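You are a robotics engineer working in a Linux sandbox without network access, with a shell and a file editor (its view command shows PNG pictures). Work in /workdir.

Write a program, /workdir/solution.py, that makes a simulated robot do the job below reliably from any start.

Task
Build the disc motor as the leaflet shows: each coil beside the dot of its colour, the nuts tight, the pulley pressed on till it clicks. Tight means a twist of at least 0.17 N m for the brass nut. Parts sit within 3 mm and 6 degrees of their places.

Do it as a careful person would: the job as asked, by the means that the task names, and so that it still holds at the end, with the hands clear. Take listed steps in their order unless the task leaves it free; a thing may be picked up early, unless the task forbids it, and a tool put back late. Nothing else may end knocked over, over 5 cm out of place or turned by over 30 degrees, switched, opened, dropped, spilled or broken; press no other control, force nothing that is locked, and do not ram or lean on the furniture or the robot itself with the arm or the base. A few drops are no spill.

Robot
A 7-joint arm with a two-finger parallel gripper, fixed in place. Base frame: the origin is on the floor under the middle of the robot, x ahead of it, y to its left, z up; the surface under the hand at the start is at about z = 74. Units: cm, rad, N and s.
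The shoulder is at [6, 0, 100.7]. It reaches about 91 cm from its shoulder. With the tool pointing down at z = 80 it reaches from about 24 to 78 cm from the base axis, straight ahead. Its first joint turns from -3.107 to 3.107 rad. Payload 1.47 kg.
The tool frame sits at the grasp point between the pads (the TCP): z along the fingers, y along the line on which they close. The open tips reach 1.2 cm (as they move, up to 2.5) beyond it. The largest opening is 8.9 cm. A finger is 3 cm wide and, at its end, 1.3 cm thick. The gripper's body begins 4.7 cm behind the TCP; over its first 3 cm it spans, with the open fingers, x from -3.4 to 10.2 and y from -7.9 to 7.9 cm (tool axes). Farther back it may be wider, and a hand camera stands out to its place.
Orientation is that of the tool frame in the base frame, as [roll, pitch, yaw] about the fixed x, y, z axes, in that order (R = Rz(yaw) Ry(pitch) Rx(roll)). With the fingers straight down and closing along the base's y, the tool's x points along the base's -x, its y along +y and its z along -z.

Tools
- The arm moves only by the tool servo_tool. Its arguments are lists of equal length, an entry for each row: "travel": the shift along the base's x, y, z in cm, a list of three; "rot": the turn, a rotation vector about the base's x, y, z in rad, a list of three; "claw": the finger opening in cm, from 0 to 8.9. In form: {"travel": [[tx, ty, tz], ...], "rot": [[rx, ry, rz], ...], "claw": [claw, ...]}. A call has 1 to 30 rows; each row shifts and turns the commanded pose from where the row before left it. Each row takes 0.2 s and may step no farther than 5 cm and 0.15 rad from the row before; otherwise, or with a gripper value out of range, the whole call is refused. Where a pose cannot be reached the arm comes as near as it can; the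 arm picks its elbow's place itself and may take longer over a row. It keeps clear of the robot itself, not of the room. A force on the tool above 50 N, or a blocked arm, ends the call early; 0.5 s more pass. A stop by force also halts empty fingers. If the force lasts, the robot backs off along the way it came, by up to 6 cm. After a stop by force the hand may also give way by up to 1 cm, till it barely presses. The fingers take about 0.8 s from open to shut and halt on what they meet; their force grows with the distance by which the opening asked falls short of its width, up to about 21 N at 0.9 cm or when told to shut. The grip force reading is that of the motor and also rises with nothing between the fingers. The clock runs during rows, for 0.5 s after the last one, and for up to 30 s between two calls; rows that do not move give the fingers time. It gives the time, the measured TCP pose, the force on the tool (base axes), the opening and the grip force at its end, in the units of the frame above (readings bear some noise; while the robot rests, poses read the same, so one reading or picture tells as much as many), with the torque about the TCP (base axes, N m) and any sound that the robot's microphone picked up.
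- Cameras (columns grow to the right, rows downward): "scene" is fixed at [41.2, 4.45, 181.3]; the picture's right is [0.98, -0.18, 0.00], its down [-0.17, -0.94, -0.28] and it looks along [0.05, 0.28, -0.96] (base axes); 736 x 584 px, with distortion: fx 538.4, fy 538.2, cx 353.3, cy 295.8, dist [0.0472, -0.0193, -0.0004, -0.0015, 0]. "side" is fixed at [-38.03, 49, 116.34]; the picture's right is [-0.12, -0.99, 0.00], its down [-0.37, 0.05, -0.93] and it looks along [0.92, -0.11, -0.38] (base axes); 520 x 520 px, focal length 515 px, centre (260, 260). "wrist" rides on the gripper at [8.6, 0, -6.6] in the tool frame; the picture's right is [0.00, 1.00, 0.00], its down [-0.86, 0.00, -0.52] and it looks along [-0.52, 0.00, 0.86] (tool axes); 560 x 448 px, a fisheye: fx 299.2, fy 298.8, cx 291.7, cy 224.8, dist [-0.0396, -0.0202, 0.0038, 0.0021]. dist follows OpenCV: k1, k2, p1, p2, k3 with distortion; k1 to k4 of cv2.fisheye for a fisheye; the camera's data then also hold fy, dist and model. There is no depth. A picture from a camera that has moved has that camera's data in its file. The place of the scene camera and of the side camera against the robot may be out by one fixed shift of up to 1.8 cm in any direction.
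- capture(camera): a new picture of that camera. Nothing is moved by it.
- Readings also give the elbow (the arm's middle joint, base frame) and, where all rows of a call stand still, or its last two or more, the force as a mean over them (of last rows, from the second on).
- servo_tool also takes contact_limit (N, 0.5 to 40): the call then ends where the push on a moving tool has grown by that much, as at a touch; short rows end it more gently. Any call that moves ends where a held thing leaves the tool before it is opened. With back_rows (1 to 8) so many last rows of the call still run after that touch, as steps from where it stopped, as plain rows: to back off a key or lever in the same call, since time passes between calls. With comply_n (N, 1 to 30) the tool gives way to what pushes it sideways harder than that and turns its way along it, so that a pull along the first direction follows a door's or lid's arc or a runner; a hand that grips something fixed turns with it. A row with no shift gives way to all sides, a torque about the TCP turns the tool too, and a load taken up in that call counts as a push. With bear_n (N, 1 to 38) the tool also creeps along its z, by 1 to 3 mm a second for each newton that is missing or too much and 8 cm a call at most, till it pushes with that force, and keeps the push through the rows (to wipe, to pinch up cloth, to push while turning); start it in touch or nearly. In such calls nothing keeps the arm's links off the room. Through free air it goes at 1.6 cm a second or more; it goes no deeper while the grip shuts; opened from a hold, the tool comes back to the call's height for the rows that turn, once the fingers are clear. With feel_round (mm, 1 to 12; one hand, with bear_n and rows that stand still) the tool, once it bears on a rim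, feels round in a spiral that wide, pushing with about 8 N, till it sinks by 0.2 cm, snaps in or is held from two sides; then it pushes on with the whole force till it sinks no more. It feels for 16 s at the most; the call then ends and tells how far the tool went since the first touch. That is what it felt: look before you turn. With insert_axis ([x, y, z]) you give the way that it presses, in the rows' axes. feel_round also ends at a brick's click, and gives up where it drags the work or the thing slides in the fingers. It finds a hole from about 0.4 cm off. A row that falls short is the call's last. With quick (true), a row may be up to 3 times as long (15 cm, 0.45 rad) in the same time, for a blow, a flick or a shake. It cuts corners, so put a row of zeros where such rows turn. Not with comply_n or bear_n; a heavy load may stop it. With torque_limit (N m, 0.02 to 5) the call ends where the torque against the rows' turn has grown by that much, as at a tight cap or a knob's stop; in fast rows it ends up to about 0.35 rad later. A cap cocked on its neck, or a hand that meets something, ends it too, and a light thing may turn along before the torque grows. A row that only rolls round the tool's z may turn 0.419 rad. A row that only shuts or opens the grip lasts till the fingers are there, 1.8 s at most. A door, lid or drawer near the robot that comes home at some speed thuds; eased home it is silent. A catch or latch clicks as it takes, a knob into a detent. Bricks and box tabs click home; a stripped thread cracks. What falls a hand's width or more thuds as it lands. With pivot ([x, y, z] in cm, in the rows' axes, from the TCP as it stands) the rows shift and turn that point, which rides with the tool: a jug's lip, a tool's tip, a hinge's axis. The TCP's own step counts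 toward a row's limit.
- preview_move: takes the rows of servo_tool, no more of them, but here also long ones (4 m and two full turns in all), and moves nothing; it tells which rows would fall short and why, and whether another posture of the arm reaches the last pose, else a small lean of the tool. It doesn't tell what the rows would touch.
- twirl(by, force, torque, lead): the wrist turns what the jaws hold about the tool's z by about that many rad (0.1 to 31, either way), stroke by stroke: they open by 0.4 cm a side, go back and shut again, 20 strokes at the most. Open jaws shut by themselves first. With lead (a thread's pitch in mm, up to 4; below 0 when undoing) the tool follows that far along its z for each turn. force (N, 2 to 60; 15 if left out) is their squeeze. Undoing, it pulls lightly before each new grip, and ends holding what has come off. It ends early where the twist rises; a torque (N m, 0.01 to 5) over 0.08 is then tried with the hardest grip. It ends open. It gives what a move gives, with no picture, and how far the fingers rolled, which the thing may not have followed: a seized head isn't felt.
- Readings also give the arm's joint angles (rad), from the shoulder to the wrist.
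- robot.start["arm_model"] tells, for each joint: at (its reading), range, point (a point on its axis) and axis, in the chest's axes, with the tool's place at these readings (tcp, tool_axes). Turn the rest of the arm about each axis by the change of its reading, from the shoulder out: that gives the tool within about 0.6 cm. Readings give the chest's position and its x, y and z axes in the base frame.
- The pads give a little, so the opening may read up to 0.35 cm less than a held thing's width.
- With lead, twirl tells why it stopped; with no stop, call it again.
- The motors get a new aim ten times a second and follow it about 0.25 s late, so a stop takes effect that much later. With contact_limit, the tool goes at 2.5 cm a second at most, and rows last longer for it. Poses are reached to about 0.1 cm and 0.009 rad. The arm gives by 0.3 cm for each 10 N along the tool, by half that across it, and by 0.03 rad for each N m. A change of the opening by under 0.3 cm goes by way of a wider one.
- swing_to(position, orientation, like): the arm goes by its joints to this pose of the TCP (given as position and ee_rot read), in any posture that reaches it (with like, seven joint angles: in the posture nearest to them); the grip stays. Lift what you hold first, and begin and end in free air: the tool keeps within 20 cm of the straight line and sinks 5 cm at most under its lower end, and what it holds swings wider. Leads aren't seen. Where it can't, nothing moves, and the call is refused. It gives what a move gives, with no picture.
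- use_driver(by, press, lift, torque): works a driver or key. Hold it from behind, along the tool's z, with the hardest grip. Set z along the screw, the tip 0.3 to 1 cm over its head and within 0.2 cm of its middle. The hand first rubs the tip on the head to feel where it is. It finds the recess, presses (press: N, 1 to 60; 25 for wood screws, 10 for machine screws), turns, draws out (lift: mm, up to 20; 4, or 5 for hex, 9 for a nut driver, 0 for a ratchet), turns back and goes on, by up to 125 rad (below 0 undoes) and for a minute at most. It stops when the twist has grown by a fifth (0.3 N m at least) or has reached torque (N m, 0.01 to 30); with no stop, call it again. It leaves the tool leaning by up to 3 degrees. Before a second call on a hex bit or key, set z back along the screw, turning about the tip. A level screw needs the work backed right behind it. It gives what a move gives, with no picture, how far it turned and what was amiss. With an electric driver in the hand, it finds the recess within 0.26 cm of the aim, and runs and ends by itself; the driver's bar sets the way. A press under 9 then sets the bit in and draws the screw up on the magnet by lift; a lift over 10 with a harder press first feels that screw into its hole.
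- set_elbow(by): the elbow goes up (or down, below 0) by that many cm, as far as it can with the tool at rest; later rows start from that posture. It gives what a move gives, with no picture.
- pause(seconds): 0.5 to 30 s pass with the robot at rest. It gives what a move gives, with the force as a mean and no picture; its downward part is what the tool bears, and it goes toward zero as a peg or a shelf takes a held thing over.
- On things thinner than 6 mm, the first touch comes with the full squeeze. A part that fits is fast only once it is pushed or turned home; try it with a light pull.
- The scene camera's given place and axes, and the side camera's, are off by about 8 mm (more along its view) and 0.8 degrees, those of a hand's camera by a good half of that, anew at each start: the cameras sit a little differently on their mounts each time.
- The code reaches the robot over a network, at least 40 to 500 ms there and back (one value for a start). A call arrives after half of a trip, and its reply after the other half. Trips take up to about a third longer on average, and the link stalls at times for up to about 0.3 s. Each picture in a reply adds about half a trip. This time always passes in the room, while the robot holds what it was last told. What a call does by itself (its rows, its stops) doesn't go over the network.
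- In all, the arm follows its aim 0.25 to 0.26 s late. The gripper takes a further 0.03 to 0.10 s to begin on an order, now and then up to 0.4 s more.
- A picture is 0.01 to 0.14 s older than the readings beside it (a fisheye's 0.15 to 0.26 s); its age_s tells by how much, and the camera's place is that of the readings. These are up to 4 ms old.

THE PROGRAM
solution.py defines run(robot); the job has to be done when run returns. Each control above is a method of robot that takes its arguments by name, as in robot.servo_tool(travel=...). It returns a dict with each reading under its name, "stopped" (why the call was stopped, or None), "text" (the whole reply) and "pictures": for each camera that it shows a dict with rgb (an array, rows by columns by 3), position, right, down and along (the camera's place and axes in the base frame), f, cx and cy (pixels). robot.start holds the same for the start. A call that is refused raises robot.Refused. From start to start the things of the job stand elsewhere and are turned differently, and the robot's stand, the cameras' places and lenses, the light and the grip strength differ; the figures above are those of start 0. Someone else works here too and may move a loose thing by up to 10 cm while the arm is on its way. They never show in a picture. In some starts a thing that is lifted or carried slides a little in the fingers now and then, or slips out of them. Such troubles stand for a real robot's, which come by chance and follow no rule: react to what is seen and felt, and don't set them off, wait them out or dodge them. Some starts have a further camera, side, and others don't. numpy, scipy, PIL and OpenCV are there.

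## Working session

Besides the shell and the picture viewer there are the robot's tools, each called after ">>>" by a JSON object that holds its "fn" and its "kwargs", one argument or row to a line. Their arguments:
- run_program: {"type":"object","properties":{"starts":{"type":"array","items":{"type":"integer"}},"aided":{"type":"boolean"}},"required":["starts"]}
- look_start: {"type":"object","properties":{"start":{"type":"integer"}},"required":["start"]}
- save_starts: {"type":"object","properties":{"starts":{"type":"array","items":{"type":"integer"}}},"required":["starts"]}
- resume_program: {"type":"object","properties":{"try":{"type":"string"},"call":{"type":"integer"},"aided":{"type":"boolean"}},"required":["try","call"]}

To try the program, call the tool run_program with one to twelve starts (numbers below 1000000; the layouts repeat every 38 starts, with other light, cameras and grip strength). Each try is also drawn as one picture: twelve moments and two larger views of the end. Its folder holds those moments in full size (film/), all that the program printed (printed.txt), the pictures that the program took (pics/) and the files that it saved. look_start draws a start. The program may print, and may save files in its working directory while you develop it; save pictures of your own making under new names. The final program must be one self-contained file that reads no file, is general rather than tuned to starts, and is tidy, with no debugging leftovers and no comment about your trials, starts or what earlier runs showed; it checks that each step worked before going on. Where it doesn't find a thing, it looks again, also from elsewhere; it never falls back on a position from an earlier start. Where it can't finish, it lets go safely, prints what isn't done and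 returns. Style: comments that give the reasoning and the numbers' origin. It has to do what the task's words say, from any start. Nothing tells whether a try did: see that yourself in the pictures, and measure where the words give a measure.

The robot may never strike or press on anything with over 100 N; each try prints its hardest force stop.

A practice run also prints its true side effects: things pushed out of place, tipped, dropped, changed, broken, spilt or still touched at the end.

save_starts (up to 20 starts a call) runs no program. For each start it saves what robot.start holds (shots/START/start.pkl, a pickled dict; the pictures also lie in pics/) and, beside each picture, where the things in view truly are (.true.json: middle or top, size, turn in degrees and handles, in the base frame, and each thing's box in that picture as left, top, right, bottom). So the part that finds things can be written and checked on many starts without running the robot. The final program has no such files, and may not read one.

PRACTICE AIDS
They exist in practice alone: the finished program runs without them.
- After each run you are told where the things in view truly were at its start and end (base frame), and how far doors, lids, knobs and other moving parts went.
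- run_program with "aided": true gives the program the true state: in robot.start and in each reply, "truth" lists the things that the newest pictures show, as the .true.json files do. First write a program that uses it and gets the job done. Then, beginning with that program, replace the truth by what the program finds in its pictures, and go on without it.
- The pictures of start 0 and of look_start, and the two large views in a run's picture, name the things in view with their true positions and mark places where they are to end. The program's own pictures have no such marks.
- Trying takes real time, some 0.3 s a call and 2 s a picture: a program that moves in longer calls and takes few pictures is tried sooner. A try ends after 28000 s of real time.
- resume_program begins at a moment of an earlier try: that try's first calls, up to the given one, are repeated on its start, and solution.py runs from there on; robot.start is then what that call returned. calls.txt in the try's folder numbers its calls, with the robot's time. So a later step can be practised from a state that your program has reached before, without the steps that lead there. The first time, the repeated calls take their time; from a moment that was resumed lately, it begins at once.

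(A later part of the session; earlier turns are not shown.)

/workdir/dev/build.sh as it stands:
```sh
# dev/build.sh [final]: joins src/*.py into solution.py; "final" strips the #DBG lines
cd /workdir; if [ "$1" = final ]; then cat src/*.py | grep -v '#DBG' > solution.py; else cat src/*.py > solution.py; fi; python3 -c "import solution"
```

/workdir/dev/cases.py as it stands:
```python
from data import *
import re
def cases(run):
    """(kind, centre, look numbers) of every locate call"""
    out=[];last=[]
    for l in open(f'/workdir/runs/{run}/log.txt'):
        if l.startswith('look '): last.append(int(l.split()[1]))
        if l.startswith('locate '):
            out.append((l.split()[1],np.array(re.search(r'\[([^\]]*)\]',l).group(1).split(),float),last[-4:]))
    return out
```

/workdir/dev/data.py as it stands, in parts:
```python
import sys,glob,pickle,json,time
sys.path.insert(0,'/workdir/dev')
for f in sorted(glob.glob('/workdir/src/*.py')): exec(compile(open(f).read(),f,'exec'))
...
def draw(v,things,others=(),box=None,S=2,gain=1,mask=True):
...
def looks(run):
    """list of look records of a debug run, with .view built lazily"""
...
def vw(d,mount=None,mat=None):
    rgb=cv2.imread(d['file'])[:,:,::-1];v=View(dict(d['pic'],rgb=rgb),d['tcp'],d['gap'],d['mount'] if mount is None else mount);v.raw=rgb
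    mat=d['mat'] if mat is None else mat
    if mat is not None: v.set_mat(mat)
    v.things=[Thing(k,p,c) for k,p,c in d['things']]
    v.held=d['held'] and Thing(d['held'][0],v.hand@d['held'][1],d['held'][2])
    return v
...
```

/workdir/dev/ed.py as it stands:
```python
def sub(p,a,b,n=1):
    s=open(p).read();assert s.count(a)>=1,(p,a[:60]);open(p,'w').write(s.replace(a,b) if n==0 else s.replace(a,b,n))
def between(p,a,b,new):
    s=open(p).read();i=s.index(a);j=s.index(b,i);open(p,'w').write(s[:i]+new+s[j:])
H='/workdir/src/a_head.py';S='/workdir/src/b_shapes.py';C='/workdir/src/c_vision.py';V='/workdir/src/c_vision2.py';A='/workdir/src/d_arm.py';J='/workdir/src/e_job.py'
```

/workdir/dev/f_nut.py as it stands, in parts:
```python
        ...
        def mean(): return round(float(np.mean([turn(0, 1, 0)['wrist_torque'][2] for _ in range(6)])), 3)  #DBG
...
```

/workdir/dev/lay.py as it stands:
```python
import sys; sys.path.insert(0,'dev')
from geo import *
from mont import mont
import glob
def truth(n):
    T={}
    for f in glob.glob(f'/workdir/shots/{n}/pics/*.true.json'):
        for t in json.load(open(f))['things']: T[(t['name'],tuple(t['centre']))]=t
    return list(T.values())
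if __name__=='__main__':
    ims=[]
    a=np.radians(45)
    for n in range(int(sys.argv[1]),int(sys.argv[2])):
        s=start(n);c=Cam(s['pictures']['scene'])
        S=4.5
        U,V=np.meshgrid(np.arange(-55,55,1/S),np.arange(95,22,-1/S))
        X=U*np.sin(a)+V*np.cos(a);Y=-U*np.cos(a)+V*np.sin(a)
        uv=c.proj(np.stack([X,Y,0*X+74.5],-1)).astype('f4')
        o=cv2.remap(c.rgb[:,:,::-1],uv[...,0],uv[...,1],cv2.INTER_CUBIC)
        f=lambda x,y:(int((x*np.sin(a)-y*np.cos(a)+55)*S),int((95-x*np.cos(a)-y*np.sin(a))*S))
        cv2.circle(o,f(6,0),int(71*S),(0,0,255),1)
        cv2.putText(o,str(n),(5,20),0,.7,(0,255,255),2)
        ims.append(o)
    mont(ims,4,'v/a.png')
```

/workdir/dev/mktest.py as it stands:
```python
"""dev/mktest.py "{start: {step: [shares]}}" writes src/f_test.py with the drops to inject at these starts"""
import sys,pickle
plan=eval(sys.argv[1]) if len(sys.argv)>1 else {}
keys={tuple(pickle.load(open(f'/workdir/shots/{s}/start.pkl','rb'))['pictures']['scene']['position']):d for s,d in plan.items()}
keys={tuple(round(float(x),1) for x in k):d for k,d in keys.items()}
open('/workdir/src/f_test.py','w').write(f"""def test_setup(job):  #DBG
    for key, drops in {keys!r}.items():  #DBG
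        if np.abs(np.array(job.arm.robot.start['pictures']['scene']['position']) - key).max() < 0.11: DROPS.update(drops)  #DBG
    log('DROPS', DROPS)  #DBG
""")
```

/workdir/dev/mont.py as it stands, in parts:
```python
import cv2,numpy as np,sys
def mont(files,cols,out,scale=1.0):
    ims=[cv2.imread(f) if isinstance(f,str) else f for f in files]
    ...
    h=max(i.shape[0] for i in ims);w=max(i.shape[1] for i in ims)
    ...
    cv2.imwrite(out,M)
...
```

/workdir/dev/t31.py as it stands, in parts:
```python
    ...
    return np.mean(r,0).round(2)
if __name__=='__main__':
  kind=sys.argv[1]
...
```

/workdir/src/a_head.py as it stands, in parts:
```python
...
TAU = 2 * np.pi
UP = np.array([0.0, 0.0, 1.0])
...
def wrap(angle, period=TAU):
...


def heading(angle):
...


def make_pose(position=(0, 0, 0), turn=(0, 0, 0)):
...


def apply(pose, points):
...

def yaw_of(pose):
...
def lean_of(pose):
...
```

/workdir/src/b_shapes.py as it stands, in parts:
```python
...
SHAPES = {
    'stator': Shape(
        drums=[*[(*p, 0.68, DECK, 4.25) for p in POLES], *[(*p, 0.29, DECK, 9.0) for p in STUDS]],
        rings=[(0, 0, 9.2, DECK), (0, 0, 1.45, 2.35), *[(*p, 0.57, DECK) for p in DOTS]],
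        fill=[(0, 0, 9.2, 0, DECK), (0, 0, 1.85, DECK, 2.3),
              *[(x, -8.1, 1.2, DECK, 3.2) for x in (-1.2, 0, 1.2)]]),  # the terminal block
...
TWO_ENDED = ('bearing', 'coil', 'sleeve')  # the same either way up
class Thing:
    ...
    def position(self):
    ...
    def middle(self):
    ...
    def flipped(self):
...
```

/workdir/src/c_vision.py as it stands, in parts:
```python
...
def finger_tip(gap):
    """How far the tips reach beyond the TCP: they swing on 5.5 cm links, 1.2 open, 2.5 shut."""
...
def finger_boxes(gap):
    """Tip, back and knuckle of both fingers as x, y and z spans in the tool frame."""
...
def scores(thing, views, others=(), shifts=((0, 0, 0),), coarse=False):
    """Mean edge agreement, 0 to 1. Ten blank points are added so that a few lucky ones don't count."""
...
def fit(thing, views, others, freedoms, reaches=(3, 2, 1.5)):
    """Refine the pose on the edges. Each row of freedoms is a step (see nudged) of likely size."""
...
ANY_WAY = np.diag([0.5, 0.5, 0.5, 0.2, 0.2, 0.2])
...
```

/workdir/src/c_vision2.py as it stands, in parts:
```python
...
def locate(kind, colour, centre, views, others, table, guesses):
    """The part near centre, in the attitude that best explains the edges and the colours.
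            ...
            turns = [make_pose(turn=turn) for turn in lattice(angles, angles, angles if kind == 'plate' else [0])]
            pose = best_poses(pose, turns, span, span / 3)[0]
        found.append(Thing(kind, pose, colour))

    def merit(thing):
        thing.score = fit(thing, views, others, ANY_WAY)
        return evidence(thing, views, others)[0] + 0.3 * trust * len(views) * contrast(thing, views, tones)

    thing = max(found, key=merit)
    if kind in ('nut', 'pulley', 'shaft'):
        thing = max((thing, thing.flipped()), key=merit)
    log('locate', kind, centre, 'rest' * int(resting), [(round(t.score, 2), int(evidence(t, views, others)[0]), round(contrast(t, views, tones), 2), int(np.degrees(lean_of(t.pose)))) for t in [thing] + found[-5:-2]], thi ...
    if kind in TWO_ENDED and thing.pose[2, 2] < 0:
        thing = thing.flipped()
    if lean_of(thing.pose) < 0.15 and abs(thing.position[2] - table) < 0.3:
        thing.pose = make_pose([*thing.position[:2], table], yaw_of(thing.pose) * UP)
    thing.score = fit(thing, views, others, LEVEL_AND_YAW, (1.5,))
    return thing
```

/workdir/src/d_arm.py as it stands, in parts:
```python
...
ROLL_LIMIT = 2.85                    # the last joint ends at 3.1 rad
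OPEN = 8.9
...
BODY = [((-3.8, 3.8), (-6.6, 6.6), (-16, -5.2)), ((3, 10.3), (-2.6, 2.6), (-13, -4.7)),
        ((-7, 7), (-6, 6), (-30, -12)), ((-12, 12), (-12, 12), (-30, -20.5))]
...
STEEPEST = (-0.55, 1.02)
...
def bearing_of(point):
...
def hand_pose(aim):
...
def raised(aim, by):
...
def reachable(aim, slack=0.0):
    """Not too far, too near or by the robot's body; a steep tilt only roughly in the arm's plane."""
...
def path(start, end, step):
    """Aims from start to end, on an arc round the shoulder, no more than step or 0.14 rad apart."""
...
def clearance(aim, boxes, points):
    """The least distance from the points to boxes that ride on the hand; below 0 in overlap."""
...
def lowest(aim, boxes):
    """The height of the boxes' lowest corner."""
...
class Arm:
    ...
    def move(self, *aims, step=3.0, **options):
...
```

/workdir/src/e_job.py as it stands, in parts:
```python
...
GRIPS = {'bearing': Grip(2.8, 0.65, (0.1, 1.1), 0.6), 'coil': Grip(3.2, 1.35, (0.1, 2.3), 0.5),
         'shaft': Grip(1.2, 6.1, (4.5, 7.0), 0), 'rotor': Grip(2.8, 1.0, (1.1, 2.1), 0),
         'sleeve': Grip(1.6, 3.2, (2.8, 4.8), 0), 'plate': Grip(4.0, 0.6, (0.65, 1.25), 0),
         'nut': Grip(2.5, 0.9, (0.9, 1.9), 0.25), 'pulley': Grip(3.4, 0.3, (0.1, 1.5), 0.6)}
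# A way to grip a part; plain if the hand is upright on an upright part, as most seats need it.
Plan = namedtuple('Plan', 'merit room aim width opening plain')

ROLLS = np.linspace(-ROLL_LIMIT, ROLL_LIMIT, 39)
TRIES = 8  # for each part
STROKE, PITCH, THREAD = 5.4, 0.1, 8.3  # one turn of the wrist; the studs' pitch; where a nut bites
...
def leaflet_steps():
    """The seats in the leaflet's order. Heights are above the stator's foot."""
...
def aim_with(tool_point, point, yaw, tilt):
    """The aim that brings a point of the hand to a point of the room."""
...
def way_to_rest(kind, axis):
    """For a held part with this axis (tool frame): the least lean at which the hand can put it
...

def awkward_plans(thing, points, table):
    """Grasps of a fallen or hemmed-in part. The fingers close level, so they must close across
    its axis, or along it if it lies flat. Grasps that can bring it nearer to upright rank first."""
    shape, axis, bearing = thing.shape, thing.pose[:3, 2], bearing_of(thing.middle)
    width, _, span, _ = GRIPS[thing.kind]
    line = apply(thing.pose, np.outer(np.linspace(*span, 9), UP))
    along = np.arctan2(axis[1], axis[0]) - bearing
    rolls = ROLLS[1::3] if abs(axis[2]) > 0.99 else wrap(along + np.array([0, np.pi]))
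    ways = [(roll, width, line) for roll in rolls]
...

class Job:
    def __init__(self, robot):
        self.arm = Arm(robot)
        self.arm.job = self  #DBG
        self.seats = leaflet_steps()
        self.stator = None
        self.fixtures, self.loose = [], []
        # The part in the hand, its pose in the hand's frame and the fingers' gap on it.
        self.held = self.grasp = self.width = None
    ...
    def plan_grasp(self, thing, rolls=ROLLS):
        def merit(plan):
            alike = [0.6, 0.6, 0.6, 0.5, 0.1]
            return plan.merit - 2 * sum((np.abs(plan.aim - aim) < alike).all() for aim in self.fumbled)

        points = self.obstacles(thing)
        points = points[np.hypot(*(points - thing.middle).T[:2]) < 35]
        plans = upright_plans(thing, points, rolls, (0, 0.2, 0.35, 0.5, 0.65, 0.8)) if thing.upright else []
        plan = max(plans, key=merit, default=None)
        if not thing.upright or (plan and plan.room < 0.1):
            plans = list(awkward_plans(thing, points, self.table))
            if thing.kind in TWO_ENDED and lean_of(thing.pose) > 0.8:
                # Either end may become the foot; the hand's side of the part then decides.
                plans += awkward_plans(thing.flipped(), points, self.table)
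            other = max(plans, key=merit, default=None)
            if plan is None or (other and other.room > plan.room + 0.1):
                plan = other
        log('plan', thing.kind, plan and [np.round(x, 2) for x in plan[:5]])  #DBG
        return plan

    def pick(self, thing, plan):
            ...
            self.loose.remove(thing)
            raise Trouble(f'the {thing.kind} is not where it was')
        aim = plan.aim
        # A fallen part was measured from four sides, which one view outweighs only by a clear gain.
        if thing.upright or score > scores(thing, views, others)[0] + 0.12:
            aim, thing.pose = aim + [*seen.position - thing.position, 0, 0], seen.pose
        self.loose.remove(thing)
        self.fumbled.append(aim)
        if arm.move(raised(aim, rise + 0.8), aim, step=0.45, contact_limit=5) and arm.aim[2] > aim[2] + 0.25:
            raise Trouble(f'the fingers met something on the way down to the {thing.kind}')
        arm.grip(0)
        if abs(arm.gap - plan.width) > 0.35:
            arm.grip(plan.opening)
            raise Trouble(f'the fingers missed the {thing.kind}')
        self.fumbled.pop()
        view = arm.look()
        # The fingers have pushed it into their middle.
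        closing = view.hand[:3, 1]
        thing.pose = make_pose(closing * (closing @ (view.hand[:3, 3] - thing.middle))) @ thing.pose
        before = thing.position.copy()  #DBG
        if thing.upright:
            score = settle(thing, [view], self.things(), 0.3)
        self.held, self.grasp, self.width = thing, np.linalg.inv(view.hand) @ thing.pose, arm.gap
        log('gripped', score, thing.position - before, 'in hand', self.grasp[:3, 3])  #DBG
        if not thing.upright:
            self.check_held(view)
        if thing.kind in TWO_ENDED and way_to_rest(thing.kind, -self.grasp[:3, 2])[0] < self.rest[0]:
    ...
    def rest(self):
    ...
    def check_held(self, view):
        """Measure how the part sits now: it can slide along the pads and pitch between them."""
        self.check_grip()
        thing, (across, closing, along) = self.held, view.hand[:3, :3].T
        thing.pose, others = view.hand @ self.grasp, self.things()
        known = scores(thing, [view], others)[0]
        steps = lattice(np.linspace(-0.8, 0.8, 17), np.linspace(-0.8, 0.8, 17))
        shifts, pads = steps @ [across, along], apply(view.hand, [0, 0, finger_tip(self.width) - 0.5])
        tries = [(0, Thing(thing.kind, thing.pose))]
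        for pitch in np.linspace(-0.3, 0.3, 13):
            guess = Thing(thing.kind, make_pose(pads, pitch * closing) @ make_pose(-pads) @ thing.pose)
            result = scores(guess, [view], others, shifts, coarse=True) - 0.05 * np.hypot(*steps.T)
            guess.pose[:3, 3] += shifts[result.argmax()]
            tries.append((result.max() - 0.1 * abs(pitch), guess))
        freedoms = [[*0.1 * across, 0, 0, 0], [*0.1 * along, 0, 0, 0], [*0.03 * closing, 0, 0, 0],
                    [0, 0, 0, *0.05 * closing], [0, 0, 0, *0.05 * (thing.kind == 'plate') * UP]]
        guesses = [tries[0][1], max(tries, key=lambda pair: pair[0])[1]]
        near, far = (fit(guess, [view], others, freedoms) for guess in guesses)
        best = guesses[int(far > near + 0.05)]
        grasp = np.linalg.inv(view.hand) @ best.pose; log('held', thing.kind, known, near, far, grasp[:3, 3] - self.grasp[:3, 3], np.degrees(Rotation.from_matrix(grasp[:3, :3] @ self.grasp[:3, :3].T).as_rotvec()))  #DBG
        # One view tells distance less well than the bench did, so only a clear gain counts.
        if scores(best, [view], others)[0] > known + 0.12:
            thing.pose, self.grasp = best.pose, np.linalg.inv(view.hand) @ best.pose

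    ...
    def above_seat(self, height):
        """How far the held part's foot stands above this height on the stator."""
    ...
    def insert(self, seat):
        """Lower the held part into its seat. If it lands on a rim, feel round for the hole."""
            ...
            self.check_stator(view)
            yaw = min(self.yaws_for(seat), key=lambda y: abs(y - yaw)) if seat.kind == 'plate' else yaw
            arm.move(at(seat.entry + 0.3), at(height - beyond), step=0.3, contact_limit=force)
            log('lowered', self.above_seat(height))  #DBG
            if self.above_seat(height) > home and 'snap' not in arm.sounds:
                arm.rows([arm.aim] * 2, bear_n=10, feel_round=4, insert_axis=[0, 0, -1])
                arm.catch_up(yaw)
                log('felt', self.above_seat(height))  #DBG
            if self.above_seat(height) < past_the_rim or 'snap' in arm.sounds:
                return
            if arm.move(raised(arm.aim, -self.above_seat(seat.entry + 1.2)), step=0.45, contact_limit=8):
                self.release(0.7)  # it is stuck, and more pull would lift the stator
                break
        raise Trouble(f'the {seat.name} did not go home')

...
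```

View /workdir/v/a.png

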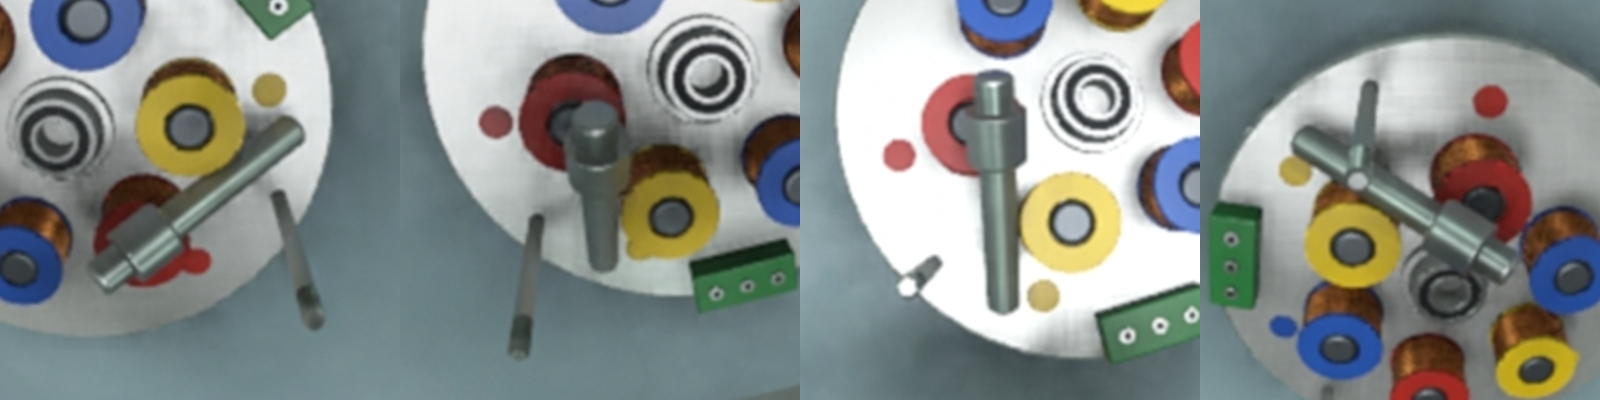

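```bash
cd /workdir/dev; cat > /tmp/e1.py <<'EOF'
import sys; sys.path.insert(0,'/workdir/dev')
from ed import *
sub(J,'''# A way to grip a part; plain if the hand is upright on an upright part, as most seats need it.
Plan = namedtuple('Plan', 'merit room aim width opening plain')''','''# A way to grip a part; plain if the hand is upright on an upright part, as most seats need it.
# squaring is the motion by which the closing fingers will turn the part.
Plan = namedtuple('Plan', 'merit room aim width opening plain squaring', defaults=[np.eye(4)])''')
between(J,'def awkward_plans','class Job','''def awkward_plans(thing, points, table, skews):
    """Grasps of a fallen or hemmed-in part. The fingers close level, so they must close across
    its axis, or along it if it lies flat. Grasps that can bring it nearer to upright rank first.
    A skew (-1 to 1) turns the hand off square, by up to 0.8 rad on a rod and 0.25 on the rest."""
    shape, axis, bearing = thing.shape, thing.pose[:3, 2], bearing_of(thing.middle)
    grips = [(GRIPS[thing.kind].width, GRIPS[thing.kind].span)]
    if thing.kind == 'shaft' and lean_of(thing.pose) > 0.8:
        grips.append((1.8, (1.2, 2.6)))  # the collar
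    along = np.arctan2(axis[1], axis[0]) - bearing
    rolls = ROLLS[1::3] if abs(axis[2]) > 0.99 else wrap(along + np.array([0, np.pi]))
    ways = [(roll, width, apply(thing.pose, np.outer(np.linspace(*span, 9), UP)))
            for roll in rolls for width, span in grips]
    if abs(axis[2]) < 0.1 and shape.height < 6:
        ends = thing.middle + np.outer(np.linspace(-0.6, 0.6, 9), UP)
        ways += [(wrap(along + side), shape.height, ends) for side in (-TAU / 4, TAU / 4)]
    points, tilts = np.vstack([points, thing.skin]), (*STEEPEST, -0.4, -0.2, 0, 0.25, 0.5, 0.65, 0.82)
    for (roll, width, line), tilt, skew in product(ways, tilts, skews):
        axes, tip = hand_pose([0, 0, 0, bearing + roll, tilt])[:3, :3], finger_tip(width)
        lean, last_tilt = way_to_rest(thing.kind, axis @ axes)
        progress = lean < lean_of(thing.pose) - 0.7
        last_height = -((thing.skin - line[4]) @ axes @ hand_pose([0, 0, 0, 0, last_tilt])[2, :3]).min()
        skew *= 0.8 if width < 1.7 and shape.height > 5 else 0.25
        squaring = make_pose(line[4], skew * UP) @ make_pose(-line[4])
        for x in np.arange(-2.0, 2.1, 0.2):
            # The fingers' low corners must clear the bench now, and when the part is put down.
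            deepest = min((height - 0.12 - 1.55 * abs(np.sin(t)) - x * np.sin(t)) / np.cos(t)
                          for height, t in ((line[4, 2] - table, tilt), (last_height, last_tilt)))
            for depth, spare in product({min(deepest, 1.4), min(deepest, 0.4)}, (1.4, 0.7)):
                held = (line - line[4]) @ axes + [x, 0, tip - depth]
                cover = (np.mean((np.abs(held[:, 0]) < 1.4) & (held[:, 2] < tip - 0.1))
                         * np.linalg.norm(line[8] - line[0]))
                aim = aim_with(held[4], line[4], bearing + roll + skew, tilt)
                if (abs(roll + skew) < ROLL_LIMIT and cover > 0.4 and lowest(aim, BODY) > table + 0.5
                        and reachable(aim) and reachable(raised(aim, 4))):
                    opening = min(width + spare + 5 * np.tan(abs(skew)), OPEN)
                    room = clearance(aim, finger_boxes(opening) + BODY, points)
                    merit = (30 * min(room, 0.08) + 7 * min(room, 0.25) + min(room, 0.7)
                             + min(cover, 1.2) + min(1.5 - abs(x), depth, 0.7)
                             + 2.5 * progress - 0.5 * (width != grips[0][0]) - 5 * abs(skew)
                             - 0.1 * abs(roll) - 0.7 * max(abs(tilt), abs(last_tilt)) ** 2)
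                    yield Plan(merit, room, aim, width, opening, False, squaring)


''')
sub(J,'''            plans = list(awkward_plans(thing, points, self.table))
            if thing.kind in TWO_ENDED and lean_of(thing.pose) > 0.8:
                # Either end may become the foot; the hand's side of the part then decides.
                plans += awkward_plans(thing.flipped(), points, self.table)
            other = max(plans, key=merit, default=None)
''','''            # Either end of some parts may become the foot; the hand's side of the part then decides.
            ends = (thing, thing.flipped()) if thing.kind in TWO_ENDED and lean_of(thing.pose) > 0.8 else [thing]
            # Far out, the hand cannot turn to every side, and has to take the part askew.
            for skews in ([0], np.linspace(-1, 1, 17)):
                plans = [plan for end in ends for plan in awkward_plans(end, points, self.table, skews)]
                if plans:
                    break
            other = max(plans, key=merit, default=None)
''')
sub(J,'''        if arm.move(raised(aim, rise + 0.8), aim, step=0.45, contact_limit=5) and arm.aim[2] > aim[2] + 0.25:
''','''        # A leaning part may stand higher than it was measured, so there an early touch is worth a try.
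        early = 0.25 if thing.upright else 1.2
        if arm.move(raised(aim, rise + 0.8), aim, step=0.45, contact_limit=5) and arm.aim[2] > aim[2] + early:
''')
sub(J,'''        # The fingers have pushed it into their middle.
        closing = view.hand[:3, 1]
''','''        # The fingers have turned it square and pushed it into their middle.
        thing.pose, closing = plan.squaring @ thing.pose, view.hand[:3, 1]
''')
sub(J,'''        # One view tells distance less well than the bench did, so only a clear gain counts.
        if scores(best, [view], others)[0] > known + 0.12:
''','''        # One view tells distance less well than the bench did, so only a clear gain counts, the more
        # so for a long slide: a dark part before a dark ground also fits farther down the line of sight.
        length = np.linalg.norm(best.position - thing.position)
        if scores(best, [view], others)[0] > known + max(0.12, 0.3 * length):
''')
sub(J,'''            if self.above_seat(height) < past_the_rim or 'snap' in arm.sounds:''','''            # Well below the seat, the part has gone down beside it.
            if -0.75 < self.above_seat(height) < past_the_rim or 'snap' in arm.sounds:''')
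sub(J,"TRIES = 8  # for each part","TRIES = 12  # for each part")
EOF
python3 /tmp/e1.py; cat > t36.py <<'EOF'
from data import *
def mk(th):
    job=Job.__new__(Job);job.stator=th[0];job.searched=[];job.fumbled=[];job.seats=leaflet_steps();n=[t.kind in('rack','leaflet') for t in th].index(True)
    [setattr(s,'done',True) for s in job.seats[:n-1]];job.fixtures=[t for t in th if t.kind in('rack','leaflet')];job.loose=[t for t in th[n:] if t.kind not in ('rack','leaflet')];return job
def frm(kind,mid,ax):
    ax=np.array(ax)/np.linalg.norm(ax);k=np.cross(UP,ax);p=make_pose(mid,k/np.linalg.norm(k)*np.arccos(ax[2]))@make_pose(-SHAPES[kind].middle);return Thing(kind,p)
if __name__=='__main__':
  for run,n,t in (('023_start2',92,frm('shaft',[45,23.3,78.3],np.array([45,23.3,78.3])-[47.92,25.3,80.31])),('023_start36',-3,frm('shaft',[53.95,59.44,74.85],[.95,-.3,-.07]))):
    job=mk(vw(looks(run)[n]).things);job.loose=[x for x in job.loose if x.kind!='shaft']+[t];t0=time.time();p=job.plan_grasp(t);print(time.time()-t0,p and (np.round(yaw_of(p.squaring),2),way_to_rest('shaft',(p.squaring@t.pose)[:3,2]@hand_pose(p.aim)[:3,:3])))
  import data;data.log=lambda *a:None
  job.loose=[];job.fixtures=[]
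  for kind in ('shaft','sleeve','nut','coil','bearing'):
    for r in (74,78,82,85,88):
      row=[]
      for a in np.radians(np.arange(0,181,22.5)):
        t=frm(kind,[6+r,0,job.table+SHAPES[kind].radius],heading(a));p=job.plan_grasp(t);row.append('  --   ' if p is None else '%.1f/%.1f'%(abs(yaw_of(p.squaring)),p.room))
      print(kind,r,*row,flush=True)
EOF
python3 t36.py
```

```text
plan shaft [5.67, 0.72, array([45.88, 23.9 , 81.44,  0.6 ,  0.  ]), 1.8, 3.2]
4.803658485412598 (0.0, (1.5707963267948966, -0.5164929978687871))
plan shaft [5.13, 0.88, array([51.61, 60.15, 77.23, -0.21,  0.5 ]), 1.8, 3.67]
10.879111051559448 (0.09, (1.5707963267948966, 0.5701486954266581))
shaft 74 0.0/0.7 0.0/0.8 0.0/0.7 0.0/0.8 0.3/1.0 0.0/0.8 0.0/0.7 0.0/0.4 0.0/0.7
shaft 78 0.0/0.7 0.0/0.8 0.0/0.7 0.2/1.1 0.7/1.2 0.2/1.0 0.0/0.7 0.0/0.8 0.0/0.7
shaft 82 0.0/0.7 0.0/0.8 0.2/0.8 0.6/1.1   --    0.6/1.0 0.2/1.1 0.0/0.8 0.0/0.7
shaft 85 0.0/0.7 0.0/0.8 0.2/1.1 0.6/0.7   --    0.6/1.0 0.3/1.0 0.0/0.8 0.0/0.7
shaft 88 0.0/0.7 0.0/0.7 0.2/1.2   --      --    0.8/1.8 0.4/1.0 0.0/0.8 0.0/0.7
sleeve 74 0.0/0.8 0.0/0.7 0.0/0.7 0.0/0.7 0.0/0.7 0.0/0.7 0.0/0.7 0.0/0.4 0.0/0.8
sleeve 78 0.0/0.8 0.0/0.7 0.0/0.7 0.0/0.7 0.0/0.7 0.0/0.7 0.0/0.7 0.0/0.7 0.0/0.8
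sleeve 82 0.0/0.8 0.0/0.7 0.2/1.0 0.0/0.7 0.0/0.7 0.0/0.7 0.2/1.0 0.0/0.7 0.0/0.8
sleeve 85 0.0/0.8 0.0/0.7 0.2/1.0 0.0/0.7 0.0/0.7 0.0/0.7 0.2/1.0 0.0/0.7 0.0/0.8
sleeve 88 0.0/0.8 0.0/0.7 0.4/1.3 0.8/2.6   --    0.8/2.6 0.4/1.3 0.0/0.7 0.0/0.8
nut 74 0.0/0.7 0.0/0.7 0.0/0.7 0.0/0.7 0.0/0.7 0.0/0.7 0.0/0.7 0.0/0.7 0.0/0.7
nut 78 0.0/0.7 0.0/0.7 0.0/0.7 0.0/0.7 0.0/0.7 0.0/0.7 0.0/0.7 0.0/0.7 0.0/0.7
nut 82 0.0/0.7 0.0/0.7 0.2/1.1 0.0/0.7 0.0/0.7 0.0/0.7 0.2/1.2 0.0/0.7 0.0/0.7
nut 85 0.0/0.7 0.0/0.7 0.2/1.2 0.0/0.7 0.0/0.7 0.0/0.7 0.2/1.2 0.0/0.7 0.0/0.7
nut 88   --      --      --    0.1/0.8 0.0/0.7 0.1/0.9   --    0.0/0.7 0.0/0.7
coil 74 0.0/0.7 0.0/0.7 0.0/0.7 0.0/0.7 0.0/0.7 0.0/0.7 0.0/0.7 0.0/0.7 0.0/0.7
coil 78 0.0/0.7 0.0/0.7 0.0/0.7 0.0/0.7 0.0/0.7 0.0/0.7 0.0/0.7 0.0/0.7 0.0/0.7
coil 82 0.0/0.7 0.0/0.7 0.2/1.0 0.0/0.7 0.0/0.7 0.0/0.7 0.2/1.0 0.0/0.7 0.0/0.7
Still running in the background as job /tmp/bash_jobs.1000/31b089c79241 (pid 4338).
```

```bash
cd /workdir/dev; cat > t37.py <<'EOF'
from cases import *
import data
run='023_start32';L=looks(run);ims=[]
for kind,c,ls in cases(run):
    if kind!='plate': continue
    V=[vw(L[n]) for n in ls];th=V[0].things;t0=time.time();t=locate(kind,None,c,V,th,th[0].position[2],[]);r=[round(t.score,2)];p0=t.pose
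    for _ in range(4): r.append(round(fit(t,V,th,ANY_WAY,(6,4,3,2,1.5)),2))
    print(round(time.time()-t0),r,t.middle,t.pose[:3,2],flush=True);ims+=[draw(v,[Thing('plate',p0)],th,box=300,S=1.3,mask=False) for v in V]
    if len(ims)>=12: break
mont(ims,4,'/workdir/v/a.png')
EOF
python3 t37.py | cut -c1-250
```

```text
locate plate [43.47 24.67 74.41]  [(0.3, 168, 0.56, 15), (0.3, 168, 0.56, 15), (0.28, 134, 0.57, 11), (0.29, 149, 0.56, 12)] [42.653 24.653 76.205] [0.259 0.018 0.966]
62 [0.3, 0.34, 0.43, 0.48, 0.48] [43.115 24.502 77.125] [ 0.476 -0.031  0.879]
locate plate [43.68 24.66 74.41]  [(0.3, 160, 0.56, 14), (0.3, 160, 0.56, 14), (0.27, 114, 0.57, 9), (0.28, 131, 0.56, 12)] [42.848 24.603 76.17 ] [0.253 0.006 0.967]
78 [0.3, 0.34, 0.45, 0.5, 0.5] [43.296 24.461 77.12 ] [ 0.471 -0.03   0.882]
locate plate [43.66 24.76 74.41]  [(0.32, 198, 0.57, 16), (0.26, 94, 0.54, 9), (0.29, 146, 0.57, 11), (0.32, 198, 0.57, 16)] [43.409 24.539 76.348] [ 0.289 -0.016  0.957]
60 [0.32, 0.38, 0.48, 0.48, 0.48] [43.651 24.547 77.011] [ 0.454 -0.021  0.891]
```

```bash
cd /workdir/dev; tail -8 /tmp/bash_jobs.1000/31b089c79241/stdout; cat > /tmp/e1.py <<'EOF'
import sys; sys.path.insert(0,'/workdir/dev')
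from ed import *
sub(V,'''    thing = max(found, key=merit)
''','''    thing = max(found, key=merit)
    farther = Thing(kind, thing.pose, colour)
    for _ in range(4):  # a wide part's lean shows little, and takes long to come right
        fit(farther, views, others, ANY_WAY, (6, 4, 3, 2))
    thing = max((thing, farther), key=merit)
''')
EOF
python3 /tmp/e1.py; sed -i 's/range(4): r.append/range(1): r.append/' t37.py; python3 t37.py | cut -c1-250; cd ..;  python3 dev/mktest.py "{2:{7:[0.75],'last':8},36:{'last':8}}" && bash dev/build.sh && python3 -c "import solution"
```

```text
coil 82 0.0/0.7 0.0/0.7 0.2/1.0 0.0/0.7 0.0/0.7 0.0/0.7 0.2/1.0 0.0/0.7 0.0/0.7
coil 85 0.0/0.7 0.0/0.7 0.2/1.0 0.0/0.7 0.0/0.7 0.0/0.7 0.2/1.0 0.0/0.7 0.0/0.7
coil 88 0.0/0.7 0.0/0.7   --    0.1/0.8 0.0/0.7 0.1/0.8   --    0.0/0.7 0.0/0.7
bearing 74 0.0/0.7 0.0/0.7 0.0/0.7 0.0/0.7 0.0/0.7 0.0/0.7 0.0/0.7 0.0/0.7 0.0/0.7
bearing 78 0.0/0.7 0.0/0.7 0.0/0.7 0.0/0.7 0.0/0.7 0.0/0.7 0.0/0.7 0.0/0.7 0.0/0.7
bearing 82 0.0/0.7 0.0/0.7 0.2/1.2 0.0/0.7 0.0/0.7 0.0/0.7 0.2/1.2 0.0/0.7 0.0/0.7
bearing 85 0.0/0.7 0.0/0.7 0.2/1.2 0.0/0.7 0.0/0.7 0.0/0.7 0.2/1.2 0.0/0.7 0.0/0.7
bearing 88 0.0/0.7 0.1/0.8   --    0.1/0.8 0.0/0.7 0.1/0.8   --    0.1/0.8 0.0/0.7
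locate plate [43.47 24.67 74.41]  [(0.49, 582, 0.61, 28), (0.3, 173, 0.56, 16), (0.28, 134, 0.57, 11), (0.29, 149, 0.56, 12)] [43.114 24.502 77.125] [ 0.476 -0.031  0.879]
68 [0.48, 0.48] [43.114 24.502 77.127] [ 0.476 -0.03   0.879]
locate plate [43.68 24.66 74.41]  [(0.5, 604, 0.62, 28), (0.3, 175, 0.56, 16), (0.27, 114, 0.57, 9), (0.28, 131, 0.56, 12)] [43.296 24.461 77.12 ] [ 0.47  -0.03   0.882]
93 [0.5, 0.5] [43.296 24.461 77.12 ] [ 0.471 -0.03   0.882]
locate plate [43.66 24.76 74.41]  [(0.48, 556, 0.6, 27), (0.26, 94, 0.54, 9), (0.29, 146, 0.57, 11), (0.35, 276, 0.59, 20)] [43.651 24.546 77.01 ] [ 0.454 -0.021  0.891]
72 [0.48, 0.48] [43.651 24.547 77.012] [ 0.454 -0.021  0.891]
```

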